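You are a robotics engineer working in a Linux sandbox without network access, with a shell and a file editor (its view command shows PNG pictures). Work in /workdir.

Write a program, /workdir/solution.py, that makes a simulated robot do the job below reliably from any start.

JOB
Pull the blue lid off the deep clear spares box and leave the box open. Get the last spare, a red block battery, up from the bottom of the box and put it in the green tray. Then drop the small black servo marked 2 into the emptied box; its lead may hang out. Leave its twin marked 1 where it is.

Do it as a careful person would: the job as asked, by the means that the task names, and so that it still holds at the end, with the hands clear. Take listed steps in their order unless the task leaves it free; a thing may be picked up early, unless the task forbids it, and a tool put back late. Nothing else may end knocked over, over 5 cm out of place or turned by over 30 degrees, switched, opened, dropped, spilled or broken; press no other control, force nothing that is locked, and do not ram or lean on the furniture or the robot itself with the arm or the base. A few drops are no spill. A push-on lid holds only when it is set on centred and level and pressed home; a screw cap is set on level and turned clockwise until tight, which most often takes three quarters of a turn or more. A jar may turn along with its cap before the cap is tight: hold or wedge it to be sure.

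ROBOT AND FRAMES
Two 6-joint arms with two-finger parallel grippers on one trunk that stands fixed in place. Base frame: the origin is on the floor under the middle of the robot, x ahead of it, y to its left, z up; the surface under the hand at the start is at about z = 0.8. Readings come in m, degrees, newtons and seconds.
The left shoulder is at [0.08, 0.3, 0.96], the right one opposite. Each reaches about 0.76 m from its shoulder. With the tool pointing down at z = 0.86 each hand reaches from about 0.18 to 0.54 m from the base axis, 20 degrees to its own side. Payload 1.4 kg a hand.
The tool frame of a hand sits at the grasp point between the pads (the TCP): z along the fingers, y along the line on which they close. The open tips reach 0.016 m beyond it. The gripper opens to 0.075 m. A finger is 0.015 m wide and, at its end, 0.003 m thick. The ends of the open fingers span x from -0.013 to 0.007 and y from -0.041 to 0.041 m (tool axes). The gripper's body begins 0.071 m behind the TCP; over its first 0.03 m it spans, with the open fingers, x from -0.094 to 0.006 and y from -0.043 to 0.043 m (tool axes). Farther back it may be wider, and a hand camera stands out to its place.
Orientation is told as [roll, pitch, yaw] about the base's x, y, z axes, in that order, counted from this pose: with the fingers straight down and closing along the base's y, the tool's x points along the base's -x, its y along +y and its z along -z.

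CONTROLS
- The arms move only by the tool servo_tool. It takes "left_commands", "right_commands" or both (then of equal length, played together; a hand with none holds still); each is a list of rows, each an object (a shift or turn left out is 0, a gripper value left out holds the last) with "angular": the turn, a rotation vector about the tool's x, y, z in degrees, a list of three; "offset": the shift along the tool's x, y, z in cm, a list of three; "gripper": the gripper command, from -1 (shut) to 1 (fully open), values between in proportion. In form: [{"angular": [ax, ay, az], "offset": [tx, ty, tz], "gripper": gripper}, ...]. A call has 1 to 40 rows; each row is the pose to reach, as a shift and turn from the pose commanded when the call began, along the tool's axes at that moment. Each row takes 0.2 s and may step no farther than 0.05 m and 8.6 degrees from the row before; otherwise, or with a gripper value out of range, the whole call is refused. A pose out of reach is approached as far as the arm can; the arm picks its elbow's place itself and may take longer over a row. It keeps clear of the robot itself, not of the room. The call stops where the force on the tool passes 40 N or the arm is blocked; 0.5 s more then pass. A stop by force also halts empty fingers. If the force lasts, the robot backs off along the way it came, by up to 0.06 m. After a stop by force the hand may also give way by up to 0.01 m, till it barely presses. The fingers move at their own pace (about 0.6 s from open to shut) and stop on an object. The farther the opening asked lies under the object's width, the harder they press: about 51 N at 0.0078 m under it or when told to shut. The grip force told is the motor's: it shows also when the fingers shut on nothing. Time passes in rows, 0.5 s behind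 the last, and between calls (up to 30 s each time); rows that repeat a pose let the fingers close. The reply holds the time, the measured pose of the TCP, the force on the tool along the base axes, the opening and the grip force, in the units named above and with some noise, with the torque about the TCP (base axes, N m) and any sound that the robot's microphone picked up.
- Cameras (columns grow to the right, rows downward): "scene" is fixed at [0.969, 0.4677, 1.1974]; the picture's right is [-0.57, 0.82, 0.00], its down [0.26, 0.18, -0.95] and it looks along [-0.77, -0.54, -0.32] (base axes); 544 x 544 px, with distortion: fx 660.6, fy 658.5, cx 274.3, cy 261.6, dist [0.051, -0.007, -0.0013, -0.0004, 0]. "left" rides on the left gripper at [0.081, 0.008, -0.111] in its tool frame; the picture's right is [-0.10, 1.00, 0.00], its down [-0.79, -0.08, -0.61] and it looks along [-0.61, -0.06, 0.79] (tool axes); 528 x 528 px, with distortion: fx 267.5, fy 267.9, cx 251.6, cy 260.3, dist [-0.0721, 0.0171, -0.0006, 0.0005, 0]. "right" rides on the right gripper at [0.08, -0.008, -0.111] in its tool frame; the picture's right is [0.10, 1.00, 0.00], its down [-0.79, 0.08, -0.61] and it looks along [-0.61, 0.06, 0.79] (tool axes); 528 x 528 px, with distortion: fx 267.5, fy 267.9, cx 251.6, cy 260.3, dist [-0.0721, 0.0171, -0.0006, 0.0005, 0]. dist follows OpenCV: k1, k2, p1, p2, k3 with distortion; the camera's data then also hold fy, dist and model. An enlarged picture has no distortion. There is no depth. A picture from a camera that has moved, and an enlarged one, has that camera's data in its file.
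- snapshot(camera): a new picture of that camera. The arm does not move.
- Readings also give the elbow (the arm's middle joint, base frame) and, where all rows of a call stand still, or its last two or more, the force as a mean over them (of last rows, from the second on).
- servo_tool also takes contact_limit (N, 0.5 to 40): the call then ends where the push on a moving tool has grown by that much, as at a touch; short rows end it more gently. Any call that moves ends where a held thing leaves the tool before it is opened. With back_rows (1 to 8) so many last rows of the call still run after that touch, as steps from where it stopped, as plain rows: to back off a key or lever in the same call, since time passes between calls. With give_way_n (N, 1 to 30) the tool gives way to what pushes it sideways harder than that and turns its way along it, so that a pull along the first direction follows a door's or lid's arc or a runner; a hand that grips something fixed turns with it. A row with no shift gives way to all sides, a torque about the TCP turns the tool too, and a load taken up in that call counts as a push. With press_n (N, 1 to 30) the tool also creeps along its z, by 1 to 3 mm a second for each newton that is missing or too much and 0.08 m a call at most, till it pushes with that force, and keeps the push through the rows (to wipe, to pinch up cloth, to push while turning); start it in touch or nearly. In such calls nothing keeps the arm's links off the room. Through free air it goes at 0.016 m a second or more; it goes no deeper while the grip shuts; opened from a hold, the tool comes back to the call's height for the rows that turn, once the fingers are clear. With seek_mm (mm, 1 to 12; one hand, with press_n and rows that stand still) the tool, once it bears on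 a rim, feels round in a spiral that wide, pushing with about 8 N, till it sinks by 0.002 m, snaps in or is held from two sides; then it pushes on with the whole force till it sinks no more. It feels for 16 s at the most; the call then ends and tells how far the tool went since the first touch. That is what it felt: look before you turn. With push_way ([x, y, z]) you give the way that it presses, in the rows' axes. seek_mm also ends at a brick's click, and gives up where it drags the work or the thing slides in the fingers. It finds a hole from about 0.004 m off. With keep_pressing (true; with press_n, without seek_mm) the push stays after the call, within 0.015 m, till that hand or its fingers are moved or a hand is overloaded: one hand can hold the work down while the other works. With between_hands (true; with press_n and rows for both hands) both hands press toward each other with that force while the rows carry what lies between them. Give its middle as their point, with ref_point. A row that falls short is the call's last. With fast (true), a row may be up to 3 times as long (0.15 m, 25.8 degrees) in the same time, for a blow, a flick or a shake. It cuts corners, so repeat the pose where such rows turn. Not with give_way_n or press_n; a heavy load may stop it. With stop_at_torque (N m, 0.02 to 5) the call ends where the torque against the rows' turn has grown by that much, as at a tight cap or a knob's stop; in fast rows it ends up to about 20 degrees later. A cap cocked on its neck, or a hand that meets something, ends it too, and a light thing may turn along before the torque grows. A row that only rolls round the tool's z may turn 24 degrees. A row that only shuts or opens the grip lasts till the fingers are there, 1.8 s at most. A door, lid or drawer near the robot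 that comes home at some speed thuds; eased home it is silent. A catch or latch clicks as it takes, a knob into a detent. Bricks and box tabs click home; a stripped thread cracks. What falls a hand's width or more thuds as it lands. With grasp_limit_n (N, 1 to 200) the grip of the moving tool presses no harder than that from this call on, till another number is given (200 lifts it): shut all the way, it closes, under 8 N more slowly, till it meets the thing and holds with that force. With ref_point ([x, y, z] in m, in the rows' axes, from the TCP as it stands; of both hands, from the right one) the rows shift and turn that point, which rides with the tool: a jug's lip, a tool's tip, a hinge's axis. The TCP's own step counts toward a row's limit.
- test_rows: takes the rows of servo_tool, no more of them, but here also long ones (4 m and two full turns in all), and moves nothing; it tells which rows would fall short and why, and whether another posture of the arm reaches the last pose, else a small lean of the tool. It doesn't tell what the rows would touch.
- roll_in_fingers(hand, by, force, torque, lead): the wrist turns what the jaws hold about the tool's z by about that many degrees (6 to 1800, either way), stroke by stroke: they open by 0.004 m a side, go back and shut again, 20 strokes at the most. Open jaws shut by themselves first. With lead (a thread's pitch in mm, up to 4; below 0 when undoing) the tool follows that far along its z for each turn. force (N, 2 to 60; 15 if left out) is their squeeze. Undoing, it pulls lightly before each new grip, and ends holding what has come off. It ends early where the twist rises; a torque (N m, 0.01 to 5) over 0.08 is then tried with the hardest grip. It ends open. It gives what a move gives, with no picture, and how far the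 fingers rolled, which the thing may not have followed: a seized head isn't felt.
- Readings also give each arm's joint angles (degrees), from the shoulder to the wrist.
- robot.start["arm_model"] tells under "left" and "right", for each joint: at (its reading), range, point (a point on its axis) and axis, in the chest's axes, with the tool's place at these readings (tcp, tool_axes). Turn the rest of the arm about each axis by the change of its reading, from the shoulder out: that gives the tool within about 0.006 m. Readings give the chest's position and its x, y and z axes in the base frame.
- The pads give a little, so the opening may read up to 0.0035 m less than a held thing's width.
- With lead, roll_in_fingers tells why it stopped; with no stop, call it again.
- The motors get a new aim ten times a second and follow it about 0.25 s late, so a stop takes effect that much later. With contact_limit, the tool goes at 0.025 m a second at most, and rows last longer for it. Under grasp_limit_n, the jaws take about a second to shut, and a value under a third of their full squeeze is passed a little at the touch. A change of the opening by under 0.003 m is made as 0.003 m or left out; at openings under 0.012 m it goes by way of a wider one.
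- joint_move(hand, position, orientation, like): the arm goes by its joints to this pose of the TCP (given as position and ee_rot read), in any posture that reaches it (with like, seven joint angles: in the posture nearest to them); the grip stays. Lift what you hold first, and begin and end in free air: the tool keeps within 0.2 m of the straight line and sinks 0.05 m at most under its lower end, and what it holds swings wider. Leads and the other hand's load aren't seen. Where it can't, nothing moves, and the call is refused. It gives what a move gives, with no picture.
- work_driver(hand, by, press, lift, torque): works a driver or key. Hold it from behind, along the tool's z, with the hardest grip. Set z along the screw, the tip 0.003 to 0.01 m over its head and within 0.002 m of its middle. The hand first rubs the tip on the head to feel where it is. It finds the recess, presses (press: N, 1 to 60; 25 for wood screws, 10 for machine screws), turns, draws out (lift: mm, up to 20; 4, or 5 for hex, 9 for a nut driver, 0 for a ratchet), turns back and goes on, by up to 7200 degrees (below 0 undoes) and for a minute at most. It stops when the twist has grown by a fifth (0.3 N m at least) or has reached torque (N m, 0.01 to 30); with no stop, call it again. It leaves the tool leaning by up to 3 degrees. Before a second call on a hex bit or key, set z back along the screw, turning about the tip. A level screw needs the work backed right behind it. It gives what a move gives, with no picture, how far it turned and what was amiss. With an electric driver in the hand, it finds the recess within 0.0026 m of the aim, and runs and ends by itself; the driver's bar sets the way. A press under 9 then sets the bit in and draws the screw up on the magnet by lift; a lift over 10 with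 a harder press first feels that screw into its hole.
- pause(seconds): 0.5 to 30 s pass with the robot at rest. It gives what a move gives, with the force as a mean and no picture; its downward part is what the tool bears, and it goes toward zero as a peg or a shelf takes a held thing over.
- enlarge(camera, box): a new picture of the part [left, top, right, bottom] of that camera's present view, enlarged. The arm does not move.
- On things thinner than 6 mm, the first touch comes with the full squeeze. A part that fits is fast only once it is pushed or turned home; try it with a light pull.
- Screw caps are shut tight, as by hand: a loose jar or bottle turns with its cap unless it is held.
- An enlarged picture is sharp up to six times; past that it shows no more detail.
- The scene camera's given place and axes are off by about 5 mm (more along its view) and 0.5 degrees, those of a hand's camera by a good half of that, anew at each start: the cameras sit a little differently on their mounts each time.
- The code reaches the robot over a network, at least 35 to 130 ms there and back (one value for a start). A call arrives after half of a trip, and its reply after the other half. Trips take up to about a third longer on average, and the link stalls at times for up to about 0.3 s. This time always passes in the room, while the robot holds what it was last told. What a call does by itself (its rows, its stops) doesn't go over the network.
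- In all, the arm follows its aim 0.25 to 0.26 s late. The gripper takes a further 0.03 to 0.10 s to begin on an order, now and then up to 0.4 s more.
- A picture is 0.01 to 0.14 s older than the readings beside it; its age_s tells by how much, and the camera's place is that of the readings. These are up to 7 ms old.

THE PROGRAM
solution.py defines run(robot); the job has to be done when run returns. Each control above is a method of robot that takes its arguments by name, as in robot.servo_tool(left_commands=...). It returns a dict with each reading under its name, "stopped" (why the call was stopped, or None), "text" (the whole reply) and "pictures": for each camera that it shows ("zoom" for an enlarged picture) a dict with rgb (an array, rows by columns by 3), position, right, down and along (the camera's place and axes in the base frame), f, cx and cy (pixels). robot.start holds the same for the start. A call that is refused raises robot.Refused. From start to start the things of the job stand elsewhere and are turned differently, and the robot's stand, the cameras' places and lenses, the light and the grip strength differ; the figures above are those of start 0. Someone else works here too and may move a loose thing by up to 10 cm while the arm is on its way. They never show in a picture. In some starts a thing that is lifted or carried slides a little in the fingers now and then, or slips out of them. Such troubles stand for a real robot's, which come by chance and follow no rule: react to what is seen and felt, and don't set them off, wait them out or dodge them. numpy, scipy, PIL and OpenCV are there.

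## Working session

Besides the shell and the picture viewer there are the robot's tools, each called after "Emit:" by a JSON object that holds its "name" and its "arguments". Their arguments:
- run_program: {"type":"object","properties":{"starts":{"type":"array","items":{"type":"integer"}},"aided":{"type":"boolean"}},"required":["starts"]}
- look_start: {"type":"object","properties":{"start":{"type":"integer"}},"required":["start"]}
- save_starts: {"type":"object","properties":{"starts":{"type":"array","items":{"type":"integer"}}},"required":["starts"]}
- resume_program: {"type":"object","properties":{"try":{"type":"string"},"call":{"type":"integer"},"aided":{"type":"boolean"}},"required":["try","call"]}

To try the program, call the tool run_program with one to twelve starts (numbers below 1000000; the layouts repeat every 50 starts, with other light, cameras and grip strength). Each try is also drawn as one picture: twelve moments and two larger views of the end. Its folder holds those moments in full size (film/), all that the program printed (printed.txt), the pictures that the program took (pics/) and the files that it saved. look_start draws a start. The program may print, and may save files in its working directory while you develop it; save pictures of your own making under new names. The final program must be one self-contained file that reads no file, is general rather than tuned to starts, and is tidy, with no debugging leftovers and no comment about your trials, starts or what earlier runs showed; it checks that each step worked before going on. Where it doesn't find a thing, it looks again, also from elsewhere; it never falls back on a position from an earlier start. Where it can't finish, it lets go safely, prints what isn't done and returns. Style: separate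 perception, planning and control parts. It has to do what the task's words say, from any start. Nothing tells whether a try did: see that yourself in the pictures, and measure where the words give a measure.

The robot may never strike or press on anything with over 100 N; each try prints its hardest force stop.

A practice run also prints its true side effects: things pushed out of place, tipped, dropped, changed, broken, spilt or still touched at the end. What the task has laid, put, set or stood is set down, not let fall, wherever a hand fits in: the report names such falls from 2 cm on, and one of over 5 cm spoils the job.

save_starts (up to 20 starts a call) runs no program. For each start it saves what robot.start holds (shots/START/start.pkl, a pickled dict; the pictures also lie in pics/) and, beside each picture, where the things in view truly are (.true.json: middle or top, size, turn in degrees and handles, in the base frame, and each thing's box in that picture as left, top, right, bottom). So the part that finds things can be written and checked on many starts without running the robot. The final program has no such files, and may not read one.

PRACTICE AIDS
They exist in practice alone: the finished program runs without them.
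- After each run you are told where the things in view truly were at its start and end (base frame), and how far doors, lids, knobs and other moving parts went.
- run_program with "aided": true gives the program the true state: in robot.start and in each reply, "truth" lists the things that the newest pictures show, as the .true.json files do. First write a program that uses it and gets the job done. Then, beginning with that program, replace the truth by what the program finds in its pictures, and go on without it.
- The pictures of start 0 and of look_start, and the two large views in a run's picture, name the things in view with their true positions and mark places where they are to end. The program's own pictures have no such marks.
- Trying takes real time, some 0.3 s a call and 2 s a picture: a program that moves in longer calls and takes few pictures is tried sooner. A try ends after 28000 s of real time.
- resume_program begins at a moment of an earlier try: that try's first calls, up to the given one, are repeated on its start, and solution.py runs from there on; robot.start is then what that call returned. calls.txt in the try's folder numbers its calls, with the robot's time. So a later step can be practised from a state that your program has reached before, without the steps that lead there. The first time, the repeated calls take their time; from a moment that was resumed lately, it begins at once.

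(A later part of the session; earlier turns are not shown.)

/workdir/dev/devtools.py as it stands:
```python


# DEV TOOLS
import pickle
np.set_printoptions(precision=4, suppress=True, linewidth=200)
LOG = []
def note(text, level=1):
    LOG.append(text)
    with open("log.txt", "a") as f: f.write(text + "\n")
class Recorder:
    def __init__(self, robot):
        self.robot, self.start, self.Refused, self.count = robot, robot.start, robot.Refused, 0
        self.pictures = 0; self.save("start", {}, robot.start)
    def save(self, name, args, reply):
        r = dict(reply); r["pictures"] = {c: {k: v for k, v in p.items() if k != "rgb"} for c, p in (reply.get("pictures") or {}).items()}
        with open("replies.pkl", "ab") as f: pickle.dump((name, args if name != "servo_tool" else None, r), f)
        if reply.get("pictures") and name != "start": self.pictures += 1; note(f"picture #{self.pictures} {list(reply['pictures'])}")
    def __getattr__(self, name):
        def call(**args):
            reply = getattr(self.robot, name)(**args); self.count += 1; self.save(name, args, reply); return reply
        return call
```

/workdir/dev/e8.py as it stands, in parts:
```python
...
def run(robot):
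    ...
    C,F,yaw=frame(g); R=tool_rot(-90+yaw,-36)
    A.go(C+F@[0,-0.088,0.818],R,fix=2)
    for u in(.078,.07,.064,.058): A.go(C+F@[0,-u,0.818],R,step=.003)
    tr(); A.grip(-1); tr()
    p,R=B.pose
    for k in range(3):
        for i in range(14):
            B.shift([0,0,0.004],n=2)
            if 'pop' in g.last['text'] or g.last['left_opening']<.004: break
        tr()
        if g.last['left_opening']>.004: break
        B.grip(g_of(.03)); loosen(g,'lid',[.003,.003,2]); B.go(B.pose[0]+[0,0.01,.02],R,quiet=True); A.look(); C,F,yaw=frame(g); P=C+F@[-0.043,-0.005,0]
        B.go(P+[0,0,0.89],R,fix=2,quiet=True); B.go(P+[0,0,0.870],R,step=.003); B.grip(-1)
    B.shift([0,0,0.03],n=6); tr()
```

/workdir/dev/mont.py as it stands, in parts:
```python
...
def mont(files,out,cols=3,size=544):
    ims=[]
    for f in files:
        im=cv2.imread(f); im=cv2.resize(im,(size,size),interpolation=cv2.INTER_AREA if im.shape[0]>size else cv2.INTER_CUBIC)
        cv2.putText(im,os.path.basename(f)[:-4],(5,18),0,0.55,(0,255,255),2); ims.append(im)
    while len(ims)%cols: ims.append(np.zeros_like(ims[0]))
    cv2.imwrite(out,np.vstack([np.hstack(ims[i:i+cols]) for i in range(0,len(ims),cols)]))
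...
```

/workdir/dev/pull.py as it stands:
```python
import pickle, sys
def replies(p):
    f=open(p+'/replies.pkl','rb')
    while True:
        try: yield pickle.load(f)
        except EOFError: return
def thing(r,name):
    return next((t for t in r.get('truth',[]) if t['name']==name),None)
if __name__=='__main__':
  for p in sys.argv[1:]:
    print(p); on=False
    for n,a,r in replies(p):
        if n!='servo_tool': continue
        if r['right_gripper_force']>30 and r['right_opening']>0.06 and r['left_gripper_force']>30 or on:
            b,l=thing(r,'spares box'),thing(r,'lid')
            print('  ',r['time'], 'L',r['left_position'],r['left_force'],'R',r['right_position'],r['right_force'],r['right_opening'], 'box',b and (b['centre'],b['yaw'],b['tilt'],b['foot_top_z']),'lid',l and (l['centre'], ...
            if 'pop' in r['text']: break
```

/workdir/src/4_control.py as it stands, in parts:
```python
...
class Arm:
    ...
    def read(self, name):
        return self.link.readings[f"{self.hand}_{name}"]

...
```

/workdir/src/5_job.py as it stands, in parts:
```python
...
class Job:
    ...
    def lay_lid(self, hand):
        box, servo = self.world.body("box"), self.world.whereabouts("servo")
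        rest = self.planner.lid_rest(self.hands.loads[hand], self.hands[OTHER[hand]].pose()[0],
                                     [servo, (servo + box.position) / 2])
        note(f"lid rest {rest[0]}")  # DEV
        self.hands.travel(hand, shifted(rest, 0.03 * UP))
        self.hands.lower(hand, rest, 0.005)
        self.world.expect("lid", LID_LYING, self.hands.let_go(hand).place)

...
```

Emit:
{"name": "run_program", "arguments": {"starts": [16,32,34,35,36,37], "aided": true}}

```text
start 16: the program ran to its end; ended at 479 s after 273 calls; force stops 0; side effects: none; picture: runs/035_start16/film.png
truly, at the start (base frame, m): spares box middle [0.43, -0.2, 0.83], turned -90.0 degrees; block battery middle [0.43, -0.23, 0.828], turned -90.0 degrees; passed parts tray top [0.461, 0.08, 0.803], turned 166.0 degrees; number two micro servo middle [0.685, -0.002, 0.806], turned -39.0 degrees; lid middle [0.43, -0.2, 0.859], turned -90.0 degrees; brass standoff middle [0.597, 0.283, 0.802], turned -50.0 degrees; passed parts tray middle [0.461, 0.08, 0.811], turned 166.0 degrees; servo holder middle [0.635, 0.36, 0.808], turned -90.0 degrees; small nylon gear middle [0.63, 0.22, 0.804], turned -90.0 degrees; battery pack middle [0.635, 0.5, 0.829], turned -80.0 degrees; splitter board middle [0.615, -0.225, 0.804], turned -102.0 degrees; battery pack middle [0.608, 0.558, 0.807], turned -104.0 degrees; power bank middle [0.611, 0.037, 0.807], turned -84.0 degrees; big speed controller middle [0.685, 0.079, 0.805], turned -63.0 degrees; sweep button middle [0.766, 0.315, 0.83], slid to -0.0 (shut 0.0, open 0.002); cable tie middle [0.616, -0.085, 0.802], turned 91.0 degrees
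truly, at the end (base frame, m): spares box middle [0.426, -0.192, 0.83], turned -88.0 degrees; block battery middle [0.464, 0.079, 0.828], turned -100.0 degrees; passed parts tray top [0.461, 0.08, 0.803], turned 166.0 degrees; number two micro servo middle [0.43, -0.167, 0.818], turned -79.0 degrees; servo lead middle [0.4, -0.197, 0.86]; lid middle [0.503, 0.279, 0.808], turned -58.0 degrees; number two servo plug middle [0.467, -0.202, 0.864], turned -16.0 degrees; number two servo shaft middle [0.443, -0.169, 0.807], turned to 20.0 degrees (shut -90.0, open 90.0); brass standoff middle [0.597, 0.283, 0.802], turned -50.0 degrees; battery pack middle [0.635, 0.5, 0.829], turned -80.0 degrees; battery pack middle [0.608, 0.558, 0.807], turned -104.0 degrees; servo holder middle [0.635, 0.36, 0.808], turned -90.0 degrees; splitter board middle [0.615, -0.225, 0.804], turned -102.0 degrees; passed parts tray middle [0.461, 0.08, 0.811], turned 166.0 degrees; small nylon gear middle [0.63, 0.22, 0.804], turned -90.0 degrees; soldering iron middle [0.723, -0.53, 0.84], turned -90.0 degrees
truly, parts that move: sweep button slides from 0 (shut) to 2 (open) mm: -0 at the start, -0 to -0 on the way, -0 at the end; number two servo shaft turns from -90 (shut) to 90 (open) degrees: 20 at the start, 20 to 20 on the way, 20 at the end; pulse knob turns from 0 (shut) to 270 (open) degrees: 67.5 at the start, 67.5 to 67.5 on the way, 67.5 at the end; big controller brake switch slides from 0 (shut) to 2 (open) mm: 0 at the start, 0 to 0 on the way, 0 at the end; number one servo shaft turns from -90 (shut) to 90 (open) degrees: -35 at the start, -35 to -35 on the way, -35 at the end; small controller brake switch slides from 0 (shut) to 2 (open) mm: -0 at the start, -0 to -0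 on the way, -0 at the end
{'lid': 5, 'battery': 10, 'servo': 15}
Setback: sabotage: box lost.
Setback: stopped by sabotage.
Setback: stopped by sabotage.
Setback: stopped by sabotage.
The job is done.

start 32: the program ran to its end; ended at 851 s after 538 calls; force stops 0; side effects: none; picture: runs/035_start32/film.png
truly, at the start (base frame, m): spares box middle [0.43, -0.15, 0.83], turned -90.0 degrees; block battery middle [0.43, -0.18, 0.828], turned -90.0 degrees; passed parts tray top [0.42, 0.231, 0.803], turned -86.0 degrees; number two micro servo middle [0.685, 0.048, 0.806], turned -39.0 degrees; passed parts tray middle [0.42, 0.231, 0.811], turned -86.0 degrees; lid middle [0.43, -0.15, 0.859], turned -90.0 degrees; brass standoff middle [0.597, 0.333, 0.802], turned -50.0 degrees; wire offcut middle [0.6, -0.361, 0.801], turned -80.0 degrees; small nylon gear middle [0.63, 0.27, 0.804], turned -90.0 degrees; splitter board middle [0.615, -0.175, 0.804], turned -102.0 degrees; servo holder middle [0.635, 0.41, 0.808], turned -90.0 degrees; splitter board middle [0.69, -0.25, 0.804], turned -82.0 degrees; power bank middle [0.611, 0.087, 0.807], turned -84.0 degrees; cable tie middle [0.616, -0.035, 0.802], turned 91.0 degrees; big speed controller middle [0.685, 0.129, 0.805], turned -63.0 degrees; battery pack middle [0.635, 0.55, 0.829], turned -80.0 degrees
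truly, at the end (base frame, m): spares box middle [0.426, -0.142, 0.83], turned -86.0 degrees; block battery middle [0.424, 0.232, 0.813], turned -109.0 degrees; passed parts tray top [0.42, 0.231, 0.803], turned -86.0 degrees; number two micro servo middle [0.438, -0.126, 0.815], turned -20.0 degrees; passed parts tray middle [0.42, 0.231, 0.811], turned -86.0 degrees; servo lead middle [0.431, -0.174, 0.827]; lid middle [0.586, 0.288, 0.808], turned -71.0 degrees; number two servo plug middle [0.432, -0.117, 0.807], turned 54.0 degrees; number two servo shaft middle [0.447, -0.113, 0.81], turned to 20.1 degrees (shut -90.0, open 90.0); soldering iron middle [0.723, -0.48, 0.84], turned -90.0 degrees; splitter board middle [0.615, -0.175, 0.804], turned -102.0 degrees; splitter board middle [0.69, -0.25, 0.804], turned -82.0 degrees; iron cord middle [0.691, -0.582, 0.808]; iron stand middle [0.73, -0.48, 0.825], turned -90.0 degrees
truly, parts that move: sweep button slides from 0 (shut) to 2 (open) mm: -0 at the start, -0 to -0 on the way, -0 at the end; number two servo shaft turns from -90 (shut) to 90 (open) degrees: 20 at the start, 20 to 20.1 on the way, 20.1 at the end; centre button slides from 0 (shut) to 2 (open) mm: -0 at the start, -0 to -0 on the way, -0 at the end; pulse knob turns from 0 (shut) to 270 (open) degrees: 67.5 at the start, 67.5 to 67.5 on the way, 67.5 at the end; big controller brake switch slides from 0 (shut) to 2 (open) mm: 0 at the start, 0 to 0 on the way, 0 at the end; heat dial turns from 0 (shut) to 270 (open) degrees: 0 at the start, 0 to 0 on the way, 0 at the end; bench cleaner bottle trigger turns from 0 (shut) to 20 (open) degrees: -0 at the start, -0 to -0 on the way, -0 at the end; number one servo shaft turns from -90 (shut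) to 90 (open) degrees: -35 at the start, -35 to -35 on the way, -35 at the end
{'lid': 7, 'battery': 20, 'servo': 11}
Setback: sabotage: box lost.
Setback: stopped by sabotage.
Setback: stopped by sabotage.
Setback: the battery does not show under the hand.
Setback: the battery is not to be seen.
Setback: the battery is not to be seen.
Setback: stopped by sabotage.
The job is done.

start 34: the program ran to its end; ended at 670 s after 352 calls; force stops 0; side effects: none; picture: runs/035_start34/film.png
truly, at the start (base frame, m): spares box middle [0.43, -0.05, 0.83], turned -90.0 degrees; block battery middle [0.43, -0.08, 0.828], turned -90.0 degrees; passed parts tray top [0.439, 0.114, 0.803], turned 14.0 degrees; number two micro servo middle [0.685, 0.148, 0.806], turned -39.0 degrees; passed parts tray middle [0.439, 0.114, 0.811], turned 14.0 degrees; wire offcut middle [0.6, -0.261, 0.801], turned -80.0 degrees; power bank middle [0.611, 0.187, 0.807], turned -84.0 degrees; lid middle [0.43, -0.05, 0.859], turned -90.0 degrees; big speed controller middle [0.685, 0.229, 0.805], turned -63.0 degrees; motor wire middle [0.671, 0.189, 0.803]; motor wire middle [0.677, 0.191, 0.804]; capacitor wire middle [0.686, 0.206, 0.803]; splitter board middle [0.615, -0.075, 0.804], turned -102.0 degrees; cable tie middle [0.616, 0.065, 0.802], turned 91.0 degrees; splitter board middle [0.69, -0.15, 0.804], turned -82.0 degrees; number two servo shaft middle [0.7, 0.157, 0.806], turned to 20.0 degrees (shut -90.0, open 90.0)
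truly, at the end (base frame, m): spares box middle [0.431, -0.042, 0.83], turned -90.0 degrees; block battery middle [0.44, 0.118, 0.828], turned -99.0 degrees; passed parts tray top [0.439, 0.114, 0.803], turned 14.0 degrees; number two micro servo middle [0.419, -0.041, 0.813], turned 9.0 degrees; lid middle [0.428, 0.323, 0.808], turned -61.0 degrees; wire offcut middle [0.6, -0.261, 0.801], turned -80.0 degrees; servo lead middle [0.453, -0.096, 0.833]; passed parts tray middle [0.439, 0.114, 0.811], turned 14.0 degrees; soldering iron middle [0.723, -0.38, 0.84], turned -90.0 degrees; iron cord middle [0.691, -0.482, 0.808]; power bank middle [0.611, 0.187, 0.807], turned -85.0 degrees; number two servo shaft middle [0.422, -0.025, 0.808], turned to 19.8 degrees (shut -90.0, open 90.0); pliers middle [0.67, -0.638, 0.808], turned -10.0 degrees; iron stand middle [0.73, -0.38, 0.825], turned -90.0 degrees; number two servo plug middle [0.513, -0.048, 0.802], turned 14.0 degrees; big speed controller middle [0.685, 0.229, 0.805], turned -63.0 degrees
truly, parts that move: number two servo shaft turns from -90 (shut) to 90 (open) degrees: 20 at the start, 19.8 to 20 on the way, 19.8 at the end; number one servo shaft turns from -90 (shut) to 90 (open) degrees: -35 at the start, -35 to -35 on the way, -35 at the end; big controller brake switch slides from 0 (shut) to 2 (open) mm: 0 at the start, 0 to 0 on the way, 0 at the end
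{'lid': 10, 'battery': 4, 'servo': 13}
Setback: sabotage: box lost.
Setback: stopped by sabotage.
Setback: the fingers have missed the lid.
Setback: the lid is no longer where it was.
Setback: the fingers have missed the lid.
Setback: the fingers have missed the lid.
Setback: stopped in row 7 (left hand): the held thing left the tool; the commanded pose is now the measured one.
Setback: the fingers have missed the lid.
Setback: stopped by sabotage.
Setback: stopped by sabotage.
The job is done.

start 35: the program ran to its end; ended at 957 s after 584 calls; force stops 0; side effects: none; picture: runs/035_start35/film.png
truly, at the start (base frame, m): spares box middle [0.38, -0.1, 0.83], turned -90.0 degrees; block battery middle [0.38, -0.13, 0.828], turned -90.0 degrees; passed parts tray top [0.447, 0.238, 0.803], turned 82.0 degrees; number two micro servo middle [0.635, 0.098, 0.806], turned -39.0 degrees; passed parts tray middle [0.447, 0.238, 0.811], turned 82.0 degrees; wire offcut middle [0.55, -0.311, 0.801], turned -80.0 degrees; lid middle [0.38, -0.1, 0.859], turned -90.0 degrees; small nylon gear middle [0.58, 0.32, 0.804], turned -90.0 degrees; wire offcut middle [0.585, -0.331, 0.801], turned -30.0 degrees; power bank middle [0.561, 0.137, 0.807], turned -84.0 degrees; splitter board middle [0.565, -0.125, 0.804], turned -102.0 degrees; splitter board middle [0.64, -0.2, 0.804], turned -82.0 degrees; big speed controller middle [0.635, 0.179, 0.805], turned -63.0 degrees; motor wire middle [0.621, 0.139, 0.803]; motor wire middle [0.627, 0.141, 0.804]; battery lead middle [0.674, 0.177, 0.802]
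truly, at the end (base frame, m): spares box middle [0.381, -0.09, 0.83], turned -89.0 degrees; block battery middle [0.442, 0.24, 0.813], turned -167.0 degrees; passed parts tray top [0.442, 0.239, 0.803], turned 78.0 degrees; number two micro servo middle [0.382, -0.091, 0.813], turned -1.0 degrees; lid middle [0.459, 0.451, 0.808], turned -44.0 degrees; passed parts tray middle [0.442, 0.239, 0.811], turned 78.0 degrees; wire offcut middle [0.55, -0.311, 0.801], turned -80.0 degrees; servo lead middle [0.406, -0.148, 0.834]; wire offcut middle [0.585, -0.331, 0.801], turned -30.0 degrees; soldering iron middle [0.673, -0.43, 0.84], turned -90.0 degrees; small nylon gear middle [0.58, 0.32, 0.804], turned -90.0 degrees; iron cord middle [0.641, -0.532, 0.808]; number two servo plug middle [0.47, -0.106, 0.802], turned 10.0 degrees; number two servo shaft middle [0.387, -0.076, 0.808], turned to 20.1 degrees (shut -90.0, open 90.0); iron stand middle [0.68, -0.43, 0.825], turned -90.0 degrees; splitter board middle [0.565, -0.125, 0.804], turned -102.0 degrees
truly, parts that move: number two servo shaft turns from -90 (shut) to 90 (open) degrees: 20 at the start, 20 to 20.1 on the way, 20.1 at the end; big controller power switch slides from 0 (shut) to 3 (open) mm: 0 at the start, 0 to 0 on the way, 0 at the end; centre button slides from 0 (shut) to 2 (open) mm: -0 at the start, -0 to -0 on the way, -0 at the end; tester power switch turns from 0 (shut) to 24 (open) degrees: -0 at the start, -0 to -0 on the way, -0 at the end; sweep button slides from 0 (shut) to 2 (open) mm: -0 at the start, -0 to -0 on the way, -0 at the end; big controller brake switch slides from 0 (shut) to 2 (open) mm: 0 at the start, 0 to 0 on the way, 0 at the end; number one servo shaft turns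 from -90 (shut) to 90 (open) degrees: -35 at the start, -35 to -35 on the way, -35 at the end
{'lid': 19, 'battery': 22, 'servo': 27}
Setback: sabotage: box lost.
Setback: stopped by sabotage.
Setback: stopped by sabotage.
Setback: the battery does not show under the hand.
Setback: the battery is not to be seen.
Setback: the battery is not to be seen.
Setback: stopped by sabotage.
The job is done.

start 36: the program ran to its end; ended at 494 s after 285 calls; force stops 0; side effects: none; picture: runs/035_start36/film.png
truly, at the start (base frame, m): spares box middle [0.38, -0.1, 0.83], turned -90.0 degrees; block battery middle [0.38, -0.13, 0.828], turned -90.0 degrees; passed parts tray top [0.375, 0.176, 0.803], turned 54.0 degrees; number two micro servo middle [0.635, 0.098, 0.806], turned -39.0 degrees; passed parts tray middle [0.375, 0.176, 0.811], turned 54.0 degrees; wire offcut middle [0.55, -0.311, 0.801], turned -80.0 degrees; brass standoff middle [0.547, 0.383, 0.802], turned -50.0 degrees; small nylon gear middle [0.58, 0.32, 0.804], turned -90.0 degrees; lid middle [0.38, -0.1, 0.859], turned -90.0 degrees; wire offcut middle [0.585, -0.331, 0.801], turned -30.0 degrees; power bank middle [0.561, 0.137, 0.807], turned -84.0 degrees; splitter board middle [0.565, -0.125, 0.804], turned -102.0 degrees; splitter board middle [0.64, -0.2, 0.804], turned -82.0 degrees; big speed controller middle [0.635, 0.179, 0.805], turned -63.0 degrees; motor wire middle [0.621, 0.139, 0.803]; capacitor wire middle [0.633, 0.156, 0.802]
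truly, at the end (base frame, m): spares box middle [0.377, -0.089, 0.83], turned -90.0 degrees; block battery middle [0.375, 0.178, 0.813], turned -50.0 degrees; passed parts tray top [0.375, 0.176, 0.803], turned 54.0 degrees; number two micro servo middle [0.389, -0.093, 0.813], turned -9.0 degrees; lid middle [0.458, 0.356, 0.808], turned -37.0 degrees; brass standoff middle [0.547, 0.383, 0.802], turned -50.0 degrees; passed parts tray middle [0.375, 0.176, 0.811], turned 54.0 degrees; wire offcut middle [0.55, -0.311, 0.801], turned -80.0 degrees; servo lead middle [0.409, -0.149, 0.833]; small nylon gear middle [0.58, 0.32, 0.804], turned -90.0 degrees; soldering iron middle [0.673, -0.43, 0.84], turned -90.0 degrees; iron cord middle [0.641, -0.532, 0.808]; number two servo shaft middle [0.397, -0.078, 0.808], turned to 19.6 degrees (shut -90.0, open 90.0); number two servo plug middle [0.478, -0.107, 0.802], turned 5.0 degrees; iron stand middle [0.68, -0.43, 0.825], turned -90.0 degrees; power bank middle [0.561, 0.137, 0.807], turned -84.0 degrees
truly, parts that move: number two servo shaft turns from -90 (shut) to 90 (open) degrees: 20 at the start, 19.6 to 20 on the way, 19.6 at the end; sweep button slides from 0 (shut) to 2 (open) mm: -0 at the start, -0 to -0 on the way, -0 at the end; centre button slides from 0 (shut) to 2 (open) mm: -0 at the start, -0 to -0 on the way, -0 at the end; number one servo shaft turns from -90 (shut) to 90 (open) degrees: -35 at the start, -35 to -35 on the way, -35 at the end; big controller brake switch slides from 0 (shut) to 2 (open) mm: 0 at the start, 0 to 0 on the way, 0 at the end
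{'lid': 9, 'battery': 19, 'servo': 24}
Setback: sabotage: box lost.
Setback: stopped by sabotage.
Setback: stopped by sabotage.
Setback: stopped by sabotage.
The job is done.

start 37: the program ran to its end; ended at 456 s after 256 calls; force stops 0; side effects: none; picture: runs/035_start37/film.png
truly, at the start (base frame, m): spares box middle [0.43, -0.15, 0.83], turned -90.0 degrees; block battery middle [0.43, -0.18, 0.828], turned -90.0 degrees; passed parts tray top [0.364, 0.067, 0.803], turned 62.0 degrees; number two micro servo middle [0.685, 0.048, 0.806], turned -39.0 degrees; lid middle [0.43, -0.15, 0.859], turned -90.0 degrees; brass standoff middle [0.597, 0.333, 0.802], turned -50.0 degrees; small nylon gear middle [0.63, 0.27, 0.804], turned -90.0 degrees; passed parts tray middle [0.364, 0.067, 0.811], turned 62.0 degrees; splitter board middle [0.615, -0.175, 0.804], turned -102.0 degrees; splitter board middle [0.69, -0.25, 0.804], turned -82.0 degrees; power bank middle [0.611, 0.087, 0.807], turned -84.0 degrees; soldering iron middle [0.723, -0.48, 0.84], turned -90.0 degrees; big speed controller middle [0.685, 0.129, 0.805], turned -63.0 degrees; battery pack middle [0.635, 0.55, 0.829], turned -80.0 degrees; cable tie middle [0.616, -0.035, 0.802], turned 91.0 degrees; motor wire middle [0.671, 0.089, 0.803]
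truly, at the end (base frame, m): spares box middle [0.426, -0.138, 0.83], turned -86.0 degrees; block battery middle [0.366, 0.06, 0.828], turned -137.0 degrees; passed parts tray top [0.364, 0.067, 0.803], turned 62.0 degrees; number two micro servo middle [0.432, -0.137, 0.811], turned 22.0 degrees; lid middle [0.546, -0.314, 0.808], turned -120.0 degrees; servo lead middle [0.479, -0.17, 0.83]; number two servo shaft middle [0.431, -0.12, 0.81], turned to 19.6 degrees (shut -90.0, open 90.0); soldering iron middle [0.723, -0.48, 0.84], turned -90.0 degrees; small nylon gear middle [0.63, 0.27, 0.804], turned -90.0 degrees; passed parts tray middle [0.364, 0.067, 0.811], turned 62.0 degrees; number two servo plug middle [0.509, -0.096, 0.802], turned 40.0 degrees; splitter board middle [0.615, -0.175, 0.804], turned -102.0 degrees; splitter board middle [0.69, -0.25, 0.804], turned -82.0 degrees; iron cord middle [0.691, -0.582, 0.808]; iron stand middle [0.73, -0.48, 0.825], turned -90.0 degrees
truly, parts that move: number two servo shaft turns from -90 (shut) to 90 (open) degrees: 20 at the start, 19.6 to 20 on the way, 19.6 at the end; big controller brake switch slides from 0 (shut) to 2 (open) mm: 0 at the start, 0 to 0 on the way, 0 at the end; number one servo shaft turns from -90 (shut) to 90 (open) degrees: -35 at the start, -35 to -35 on the way, -35 at the end
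{'lid': 3, 'battery': 23, 'servo': 29}
Setback: sabotage: box lost.
Setback: stopped by sabotage.
Setback: stopped by sabotage.
Setback: stopped by sabotage.
The job is done.
```

```bash
cd /workdir && python3 - <<'E'
import re
for run,key in (('035_start32','does not show'),('035_start35','does not show')):
    L=open(f'runs/{run}/log.txt').read().split('\n')
    i=next(k for k,l in enumerate(L) if key in l)
    print(run)
    for l in L[i-32:i+22]:
        if not re.match(r'\d+\.\d [lr] ',l): print('  ',l[:170])
E
```

```text
035_start32
   fit battery right n=278 misfit=0.35 surprise=3.2 share=0.88 h=0.0175 [  0.5714  -0.0169   0.8015 162.6139  -0.0039  -0.0058]
   fit battery right n=72 misfit=4.59 surprise=11.3 share=0.12 h=0.0175 [  0.578   -0.0194   0.8024 162.5884  -0.0016   0.0026]
   battery costs [0.8453 0.9319 0.9404] [ 0.0039 -0.      0.0198] z [-0.6428  0.0001 -0.766 ]
   picture #45 ['left']
   picture #46 ['zoom']
   fit battery left n=329 misfit=11.82 surprise=4.6 share=0.12 h=0.0175 [  0.5681  -0.0144   0.802  163.0604  -0.0062  -0.0117]
   fit battery left n=19 misfit=0.91 surprise=114.5 share=0.12 h=0.0175 [  0.5792  -0.0099   0.8059 163.5733   0.0141  -0.0107]
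   picture #47 ['zoom']
   fit battery left n=286 misfit=175.28 surprise=4.9 share=0.00 h=0.0175 [  0.5723  -0.0138   0.802  163.0299  -0.0023  -0.0066]
   picture #48 ['zoom']
   fit battery left n=246 misfit=258.51 surprise=1.1 share=0.00 h=0.0175 [  0.5713  -0.0185   0.8016 162.4219  -0.0037  -0.0056]
   picture #49 ['left']
   picture #50 ['zoom']
   fit battery left n=241 misfit=0.55 surprise=8.8 share=1.00 h=0.0175 [  0.5718  -0.0209   0.8002 162.81    -0.014   -0.0087]
   fit battery left n=45 misfit=2.44 surprise=16.2 share=0.12 h=0.0175 [  0.5749  -0.0142   0.8024 163.0092   0.0024  -0.0098]
   box score 0.54
   fit box left n=53 misfit=0.79 surprise=17.9 share=0.50 h=0.061 [ 0.4318 -0.1435  0.8002 92.7349  0.041  -0.0208]
   fit box left n=53 misfit=0.57 surprise=4.8 share=0.62 h=0.061 [ 0.4363 -0.1396  0.8001 92.235   0.0221  0.0369]
   battery costs [0.8452 0.9318 0.9411] [ 0.0039 -0.      0.0198] z [-0.6429  0.0001 -0.7659]
   battery grasp left 0.046
   picture #51 ['left']
   picture #52 ['zoom']
   fit battery left n=267 misfit=15.87 surprise=1.8 share=0.56 h=0.0175 [  0.5716  -0.0197   0.7995 163.0552  -0.0109  -0.0111]
   picture #53 ['zoom']
   fit battery left n=261 misfit=21.95 surprise=29.5 share=0.19 h=0.0175 [  0.5735  -0.0182   0.8008 162.8483  -0.0031  -0.0115]
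   fit battery left n=114 misfit=8.35 surprise=279.5 share=0.19 h=0.0175 [  0.5771  -0.0118   0.8034 163.5608  -0.0004  -0.0223]
   picture #54 ['zoom']
   fit battery left n=246 misfit=156.90 surprise=9.6 share=0.00 h=0.0175 [  0.5733  -0.0185   0.8001 162.8454  -0.0099  -0.0106]
   SETBACK the battery does not show under the hand
   picture #55 ['right']
   picture #56 ['zoom']
   fit battery right n=297 misfit=4.24 surprise=3.8 share=0.44 h=0.0175 [  0.5711  -0.0211   0.7996 162.5326  -0.0127  -0.0102]
   fit battery right n=72 misfit=2.34 surprise=132.1 share=0.12 h=0.0175 [  0.5743  -0.024    0.8005 161.8      0.0037  -0.0112]
   picture #57 ['zoom']
   fit battery right n=306 misfit=43.38 surprise=259.6 share=0.12 h=0.0175 [  0.5764  -0.0156   0.8019 163.0523   0.0023  -0.0171]
   fit battery right n=125 misfit=5.47 surprise=279.6 share=0.19 h=0.0175 [  0.5773  -0.0179   0.8021 162.6996   0.0137  -0.0131]
   picture #58 ['right']
   picture #59 ['zoom']
   fit battery right n=312 misfit=4.09 surprise=4.0 share=0.62 h=0.0175 [  0.5711  -0.021    0.7998 162.371   -0.0101  -0.0062]
   fit battery right n=47 misfit=5.71 surprise=30.1 share=0.06 h=0.0175 [  0.5743  -0.0201   0.8004 162.6633  -0.0019  -0.0076]
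   picture #60 ['zoom']
   fit battery right n=344 misfit=9.67 surprise=7.6 share=0.31 h=0.0175 [  0.5729  -0.02     0.8    162.6748  -0.0073  -0.0096]
   fit battery right n=34 misfit=1.12 surprise=160.1 share=0.19 h=0.0175 [  0.5766  -0.0198   0.8017 162.7116   0.0093  -0.0021]
   fit battery right n=73 misfit=8.61 surprise=39.3 share=0.06 h=0.0175 [  0.5745  -0.0201   0.8005 162.6685  -0.0007  -0.0073]
   picture #61 ['zoom']
   fit battery right n=219 misfit=24.54 surprise=438.2 share=0.19 h=0.0175 [  0.5785  -0.0136   0.8031 163.1914   0.0066  -0.0188]
035_start35
   SHIFT battery [  0.512   0.144   0.804 -15.819  -0.004   0.005] -> [  0.502   0.156   0.823 -23.652  23.064 -11.676]
   picture #105 ['left']
   picture #106 ['zoom']
   fit battery left n=178 misfit=1.90 surprise=18.8 share=0.56 h=0.0175 [  0.5038   0.16     0.8215 -23.4403  22.6021 -11.7648]
   picture #107 ['zoom']
   fit battery left n=372 misfit=75.93 surprise=159.0 share=0.00 h=0.0175 [  0.512    0.1611   0.8304 -22.581   20.6917 -11.1677]
   picture #108 ['left']
   picture #109 ['zoom']
   fit battery left n=182 misfit=0.75 surprise=2.5 share=0.81 h=0.0175 [  0.5028   0.1545   0.8233 -23.3627  22.3707 -11.2033]
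   box score 0.53
   fit box left n=48 misfit=179.61 surprise=2.1 share=0.00 h=0.061 [ 0.3802 -0.0985  0.8002 88.6099  0.0183 -0.0159]
   fit box left n=48 misfit=0.65 surprise=0.6 share=0.56 h=0.061 [ 0.564   0.0584  0.8    49.7614 -0.0031 -0.0189]
   SHIFT box [ 0.38  -0.099  0.8   88.663  0.019 -0.014] -> [ 0.564  0.058  0.8   49.761 -0.003 -0.019]
   battery costs [0.5947 0.6009 0.6467] [-0.0016 -0.      0.0203] z [ 0.2588 -0.     -0.9659]
   battery grasp left 0.046
   picture #110 ['left']
   picture #111 ['zoom']
   fit battery left n=220 misfit=2.52 surprise=8.8 share=0.56 h=0.0175 [  0.5006   0.1568   0.825  -22.6123  23.9707  -9.7976]
   picture #112 ['zoom']
   fit battery left n=64 misfit=18.20 surprise=348.5 share=0.12 h=0.0175 [  0.5078   0.1632   0.8267 -21.1728  22.6797  -9.45  ]
   fit battery left n=23 misfit=0.31 surprise=11.5 share=0.12 h=0.0175 [  0.5032   0.1568   0.8213 -23.3848  22.219  -11.4691]
   fit battery left n=47 misfit=3.35 surprise=228.1 share=0.06 h=0.0175 [  0.5065   0.1557   0.8274 -22.4425  22.5426  -9.421 ]
   fit battery left n=33 misfit=5.80 surprise=452.0 share=0.06 h=0.0175 [  0.5069   0.1535   0.832  -22.147   23.1973  -8.4674]
   picture #113 ['zoom']
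   fit battery left n=97 misfit=242.82 surprise=0.6 share=0.00 h=0.0175 [  0.5019   0.1553   0.8221 -23.312   22.6032 -11.183 ]
   fit battery left n=91 misfit=213.44 surprise=0.6 share=0.00 h=0.0175 [  0.5019   0.1553   0.8221 -23.2817  22.5993 -11.175 ]
   picture #114 ['zoom']
   fit battery left n=96 misfit=242.87 surprise=0.6 share=0.00 h=0.0175 [  0.5019   0.1553   0.8221 -23.312   22.6033 -11.183 ]
   fit battery left n=90 misfit=213.56 surprise=0.6 share=0.00 h=0.0175 [  0.5019   0.1553   0.8221 -23.2817  22.5994 -11.175 ]
   SETBACK the battery does not show under the hand
   picture #115 ['right']
   picture #116 ['zoom']
   fit battery right n=184 misfit=5.65 surprise=15.4 share=0.38 h=0.0175 [  0.5049   0.1532   0.8178 -24.0101  20.5412 -11.9685]
   fit battery right n=184 misfit=0.57 surprise=1.6 share=0.75 h=0.0175 [  0.52     0.1512   0.8085 -24.8442 -10.9276   9.6916]
   fit battery right n=184 misfit=0.57 surprise=3.0 share=0.75 h=0.026 [  0.523    0.1496   0.8043 -30.4986 -16.1619  -0.4365]
   fit battery right n=184 misfit=0.62 surprise=17.1 share=0.75 h=0.026 [  0.5027   0.128    0.8191   1.1374  14.7866 -42.9686]
   SHIFT battery [  0.502   0.155   0.822 -23.394  22.664 -11.192] -> [  0.52    0.151   0.808 -24.844 -10.928   9.692]
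   picture #117 ['right']
   picture #118 ['zoom']
   fit battery right n=151 misfit=0.76 surprise=1.4 share=0.56 h=0.0175 [  0.5215   0.1512   0.809  -25.3923 -11.3506  11.6916]
   fit battery right n=47 misfit=0.55 surprise=86.0 share=0.19 h=0.0175 [  0.5236   0.1413   0.8178 -25.1861 -10.5686 -16.4452]
   fit battery right n=151 misfit=0.60 surprise=22.1 share=0.62 h=0.0175 [  0.4832   0.1337   0.8309  40.5153  29.6716 -26.2937]
   fit battery right n=151 misfit=0.58 surprise=3.8 share=0.75 h=0.0175 [  0.5157   0.1509   0.8131 -15.9295   1.7292  21.6007]
   picture #119 ['right']
   picture #120 ['zoom']
   fit battery right n=205 misfit=0.72 surprise=2.7 share=0.69 h=0.0175 [  0.516    0.1488   0.8133 -15.896    2.3293  21.2241]
```

```bash
cd /workdir && ls runs/035_start32/pics | sed -n '1,6p;100,112p'; cat dev/mont.py; cat dev/lib.py
```

```text
000_left.json
000_left.png
000_right.json
000_right.png
000_scene.json
000_scene.png
231_zoom.png
232_zoom.json
232_zoom.png
235_left.json
235_left.png
236_zoom.json
236_zoom.png
238_left.json
238_left.png
239_zoom.json
239_zoom.png
240_zoom.json
240_zoom.png
import sys,cv2,numpy as np,os
def mont(files,out,cols=3,size=544):
    ims=[]
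    for f in files:
        im=cv2.imread(f); im=cv2.resize(im,(size,size),interpolation=cv2.INTER_AREA if im.shape[0]>size else cv2.INTER_CUBIC)
        cv2.putText(im,os.path.basename(f)[:-4],(5,18),0,0.55,(0,255,255),2); ims.append(im)
    while len(ims)%cols: ims.append(np.zeros_like(ims[0]))
    cv2.imwrite(out,np.vstack([np.hstack(ims[i:i+cols]) for i in range(0,len(ims),cols)]))
if __name__=='__main__': mont(sys.argv[3:],'/workdir/tmp/m.png',int(sys.argv[1]),int(sys.argv[2]))
import pickle,sys,json,time,os,glob
exec(''.join(open('/workdir/'+f).read() for f in ['src/1_geometry.py','dev/devtools.py','src/2_perception.py','src/3_planning.py','src/4_control.py','src/5_job.py']))
VERBOSE=[False]
def note(t,level=1):
    LOG.append(t)
    if VERBOSE[0]: print(t)
def replies(run):
    out=[]; files=sorted(glob.glob(f'/workdir/runs/{run}/pics/*.png'))[3:]
    with open(f'/workdir/runs/{run}/replies.pkl','rb') as f:
        while True:
            try: name,args,r=pickle.load(f)
            except EOFError: break
            for c,p in r['pictures'].items():
                p['file']=files.pop(0) if out else f'/workdir/runs/{run}/pics/000_{c}.png'; p['rgb']=cv2.imread(p['file'])[:,:,::-1].copy()
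            out.append((name,args,r))
    return out
class Replay:
    class Refused(Exception): pass
    def __init__(s,run): s.R=replies(run); s.start=s.R[0][2]; s.i=0
    def __getattr__(s,name):
        def call(**a):
            s.i+=1
            if s.i>=len(s.R) or s.R[s.i][0]!=name: raise EOFError(f'replay diverged at {s.i}')
            return s.R[s.i][2]
        return call
def start(s):
    S=pickle.load(open(f'/workdir/shots/{s}/start.pkl','rb')); T={}
    for c in('scene','left','right'):
        for t in json.load(open(f'/workdir/shots/{s}/pics/000_{c}.true.json'))['things']:
            if 'centre' in t: T[t['name']]=t
    return S,T,World(S,{h:Kinematics(S,h) for h in('left','right')})
def save(path,ims,cols=3):
    ims=[np.clip(i,0,255).astype(np.uint8) for i in ims]; ims=[np.dstack([i]*3) if i.ndim==2 else i for i in ims]
    while len(ims)%cols: ims.append(np.zeros_like(ims[0]))
    cv2.imwrite(path,np.vstack([np.hstack(ims[i:i+cols]) for i in range(0,len(ims),cols)])[:,:,::-1])
```

```bash
cd /workdir && cat > dev/pics.py <<'E'
# python3 dev/pics.py cols size run:n run:n ...   (n = picture number in log.txt)
import sys,glob
sys.path.insert(0,'/workdir/dev')
from mont import mont
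files=[]
for a in sys.argv[3:]:
    run,ns=a.split(':'); all_=sorted(glob.glob(f'/workdir/runs/{run}/pics/*.png'))[3:]
    files+=[all_[int(n)-1] for n in ns.split(',')]
print([f.split('/')[-1] for f in files])
mont(files,'/workdir/tmp/m.png',int(sys.argv[1]),int(sys.argv[2]))
E
python3 dev/pics.py 4 400 035_start32:46,52,56,59 035_start35:108,109,111,116
```

```text
['230_zoom.png', '239_zoom.png', '246_zoom.png', '251_zoom.png', '328_left.png', '329_zoom.png', '332_zoom.png', '341_zoom.png']
```

View /workdir/tmp/m.png

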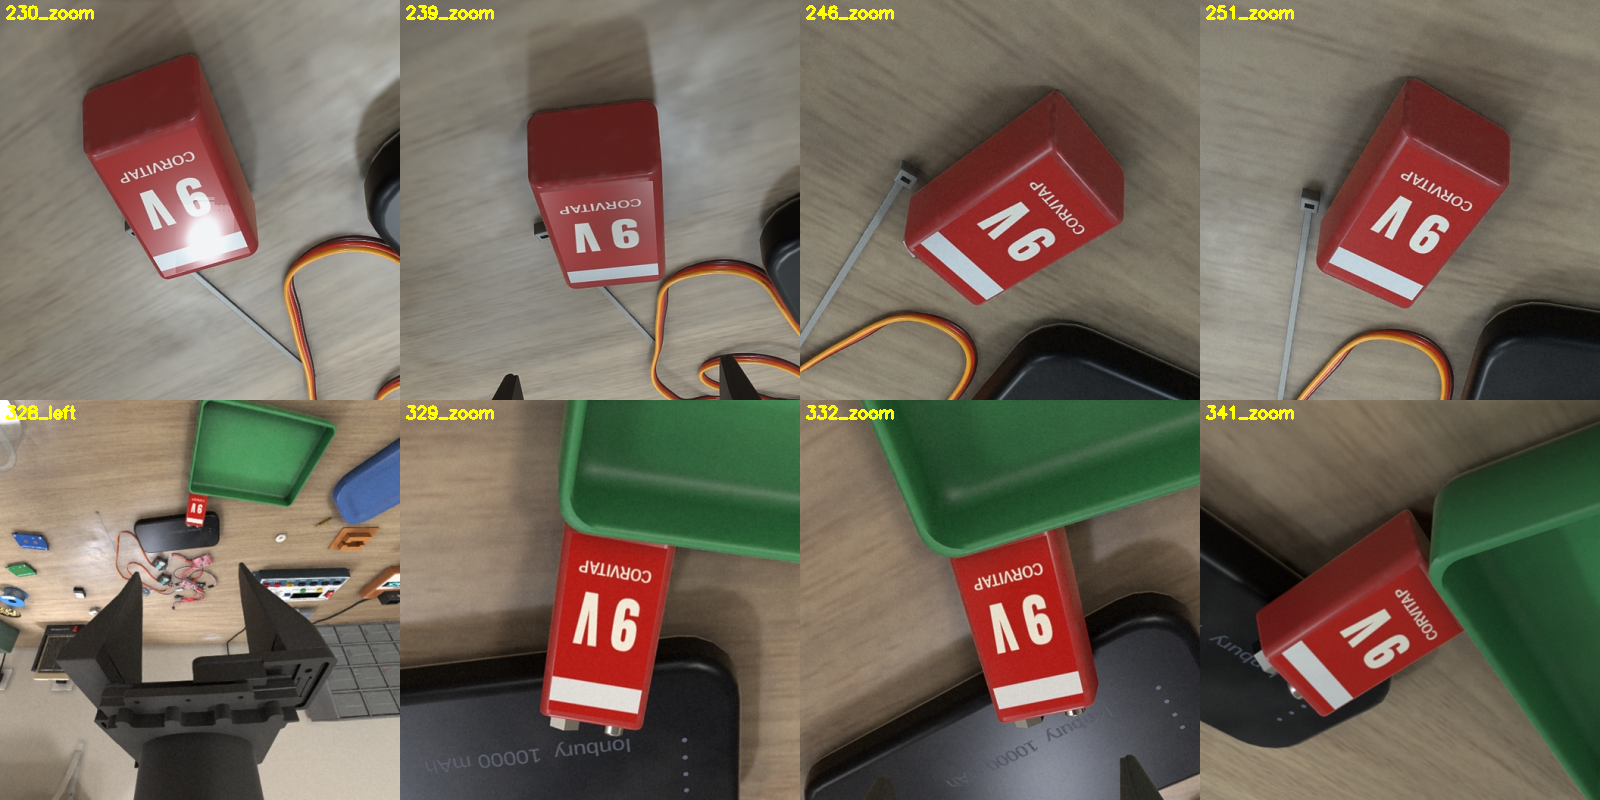

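```bash
cd /workdir && python3 - <<'E'
import re,sys
sys.path.insert(0,'dev')
from pull import *
L=open('runs/035_start34/log.txt').read().split('\n')
i=next(k for k,l in enumerate(L) if 'stopped by sabotage' in l); j=next(k for k,l in enumerate(L) if 'battery costs' in l)
for l in L[i:j]:
    if l.startswith(('SETB','SHIFT','loose','lid rest')) or 'TROUBLE' in l or ('gf=5' in l and 'op=0.0' in l and 0): print(l[:230].replace('\n',''))
    elif l.startswith('fit lid'): last=l
    elif l.startswith('picture'): print(l,end=' ')
last=None
for n,a,r in replies('runs/035_start34'):
    b=thing(r,'lid')
    if b and r['time']>150:
        k=tuple(round(v,3) for v in b['centre'])+(round(b['yaw']),round(b['tilt']))
        if last is None or max(abs(x-y) for x,y in zip(k[:3],last[:3]))>0.004: print(r['time'],k,r['left_opening'],r['right_opening']); last=k
E
```

```text
182.8 TROUBLE stopped by sabotage
SETBACK stopped by sabotage
picture #24 ['right'] picture #25 ['right'] loose pinch costs [0.0616 0.0698 0.0753 0.0879] Grasp(hand='left', pose=(array([0.    , 0.043 , 0.0271]), array([[ 0.809 , -0.    , -0.5878],
picture #26 ['left'] SETBACK the fingers have missed the lid
picture #27 ['right'] SHIFT lid [ 0.427 -0.048  0.864 93.498  0.015  0.433] -> [ 0.411 -0.049  0.864 88.838  0.09   0.351]
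loose pinch costs [0.1623 0.1628 0.186  0.1865] Grasp(hand='left', pose=(array([0.    , 0.043 , 0.0271]), array([[ 0.809 , -0.    , -0.5878],
picture #28 ['left'] SETBACK the lid is no longer where it was
picture #29 ['right'] loose pinch costs [0.0125 0.0126 0.0425 0.0427] Grasp(hand='right', pose=(array([ 0.    , -0.043 ,  0.0271]), array([[-0.809 ,  0.    ,  0.5878],
picture #30 ['right'] SETBACK the fingers have missed the lid
picture #31 ['right'] loose pinch costs [0.01 0.01 0.04 0.04] Grasp(hand='right', pose=(array([ 0.    , -0.043 ,  0.0271]), array([[-0.809 ,  0.    ,  0.5878],
picture #32 ['right'] SETBACK the fingers have missed the lid
picture #33 ['right'] loose pinch costs [0.01 0.01 0.04 0.04] Grasp(hand='left', pose=(array([ 0.    , -0.043 ,  0.0271]), array([[ 0.809 , -0.    , -0.5878],
picture #34 ['left'] 332.1 TROUBLE stopped in row 7 (left hand): the held thing left the tool; the commanded pose is now the measured one
SETBACK stopped in row 7 (left hand): the held thing left the tool; the commanded pose is now the measured one
picture #35 ['right'] picture #36 ['right'] loose pinch costs [0.014  0.0141 0.044  0.0441] Grasp(hand='right', pose=(array([ 0.    , -0.043 ,  0.0271]), array([[-0.809 ,  0.    ,  0.5878],
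picture #37 ['right'] SETBACK the fingers have missed the lid
picture #38 ['right'] picture #39 ['right'] loose pinch costs [0.1999 0.2045 0.2278 0.2366] Grasp(hand='left', pose=(array([0.    , 0.043 , 0.0271]), array([[ 0.809 , -0.    , -0.5878],
picture #40 ['left'] lid rest [0.3922 0.2995 0.8271]
picture #41 ['left'] picture #42 ['right'] picture #43 ['right'] picture #44 ['zoom'] picture #45 ['right'] picture #46 ['zoom'] Traceback (most recent call last):
  File "<stdin>", line 13, in <module>
KeyError: 'time'
```

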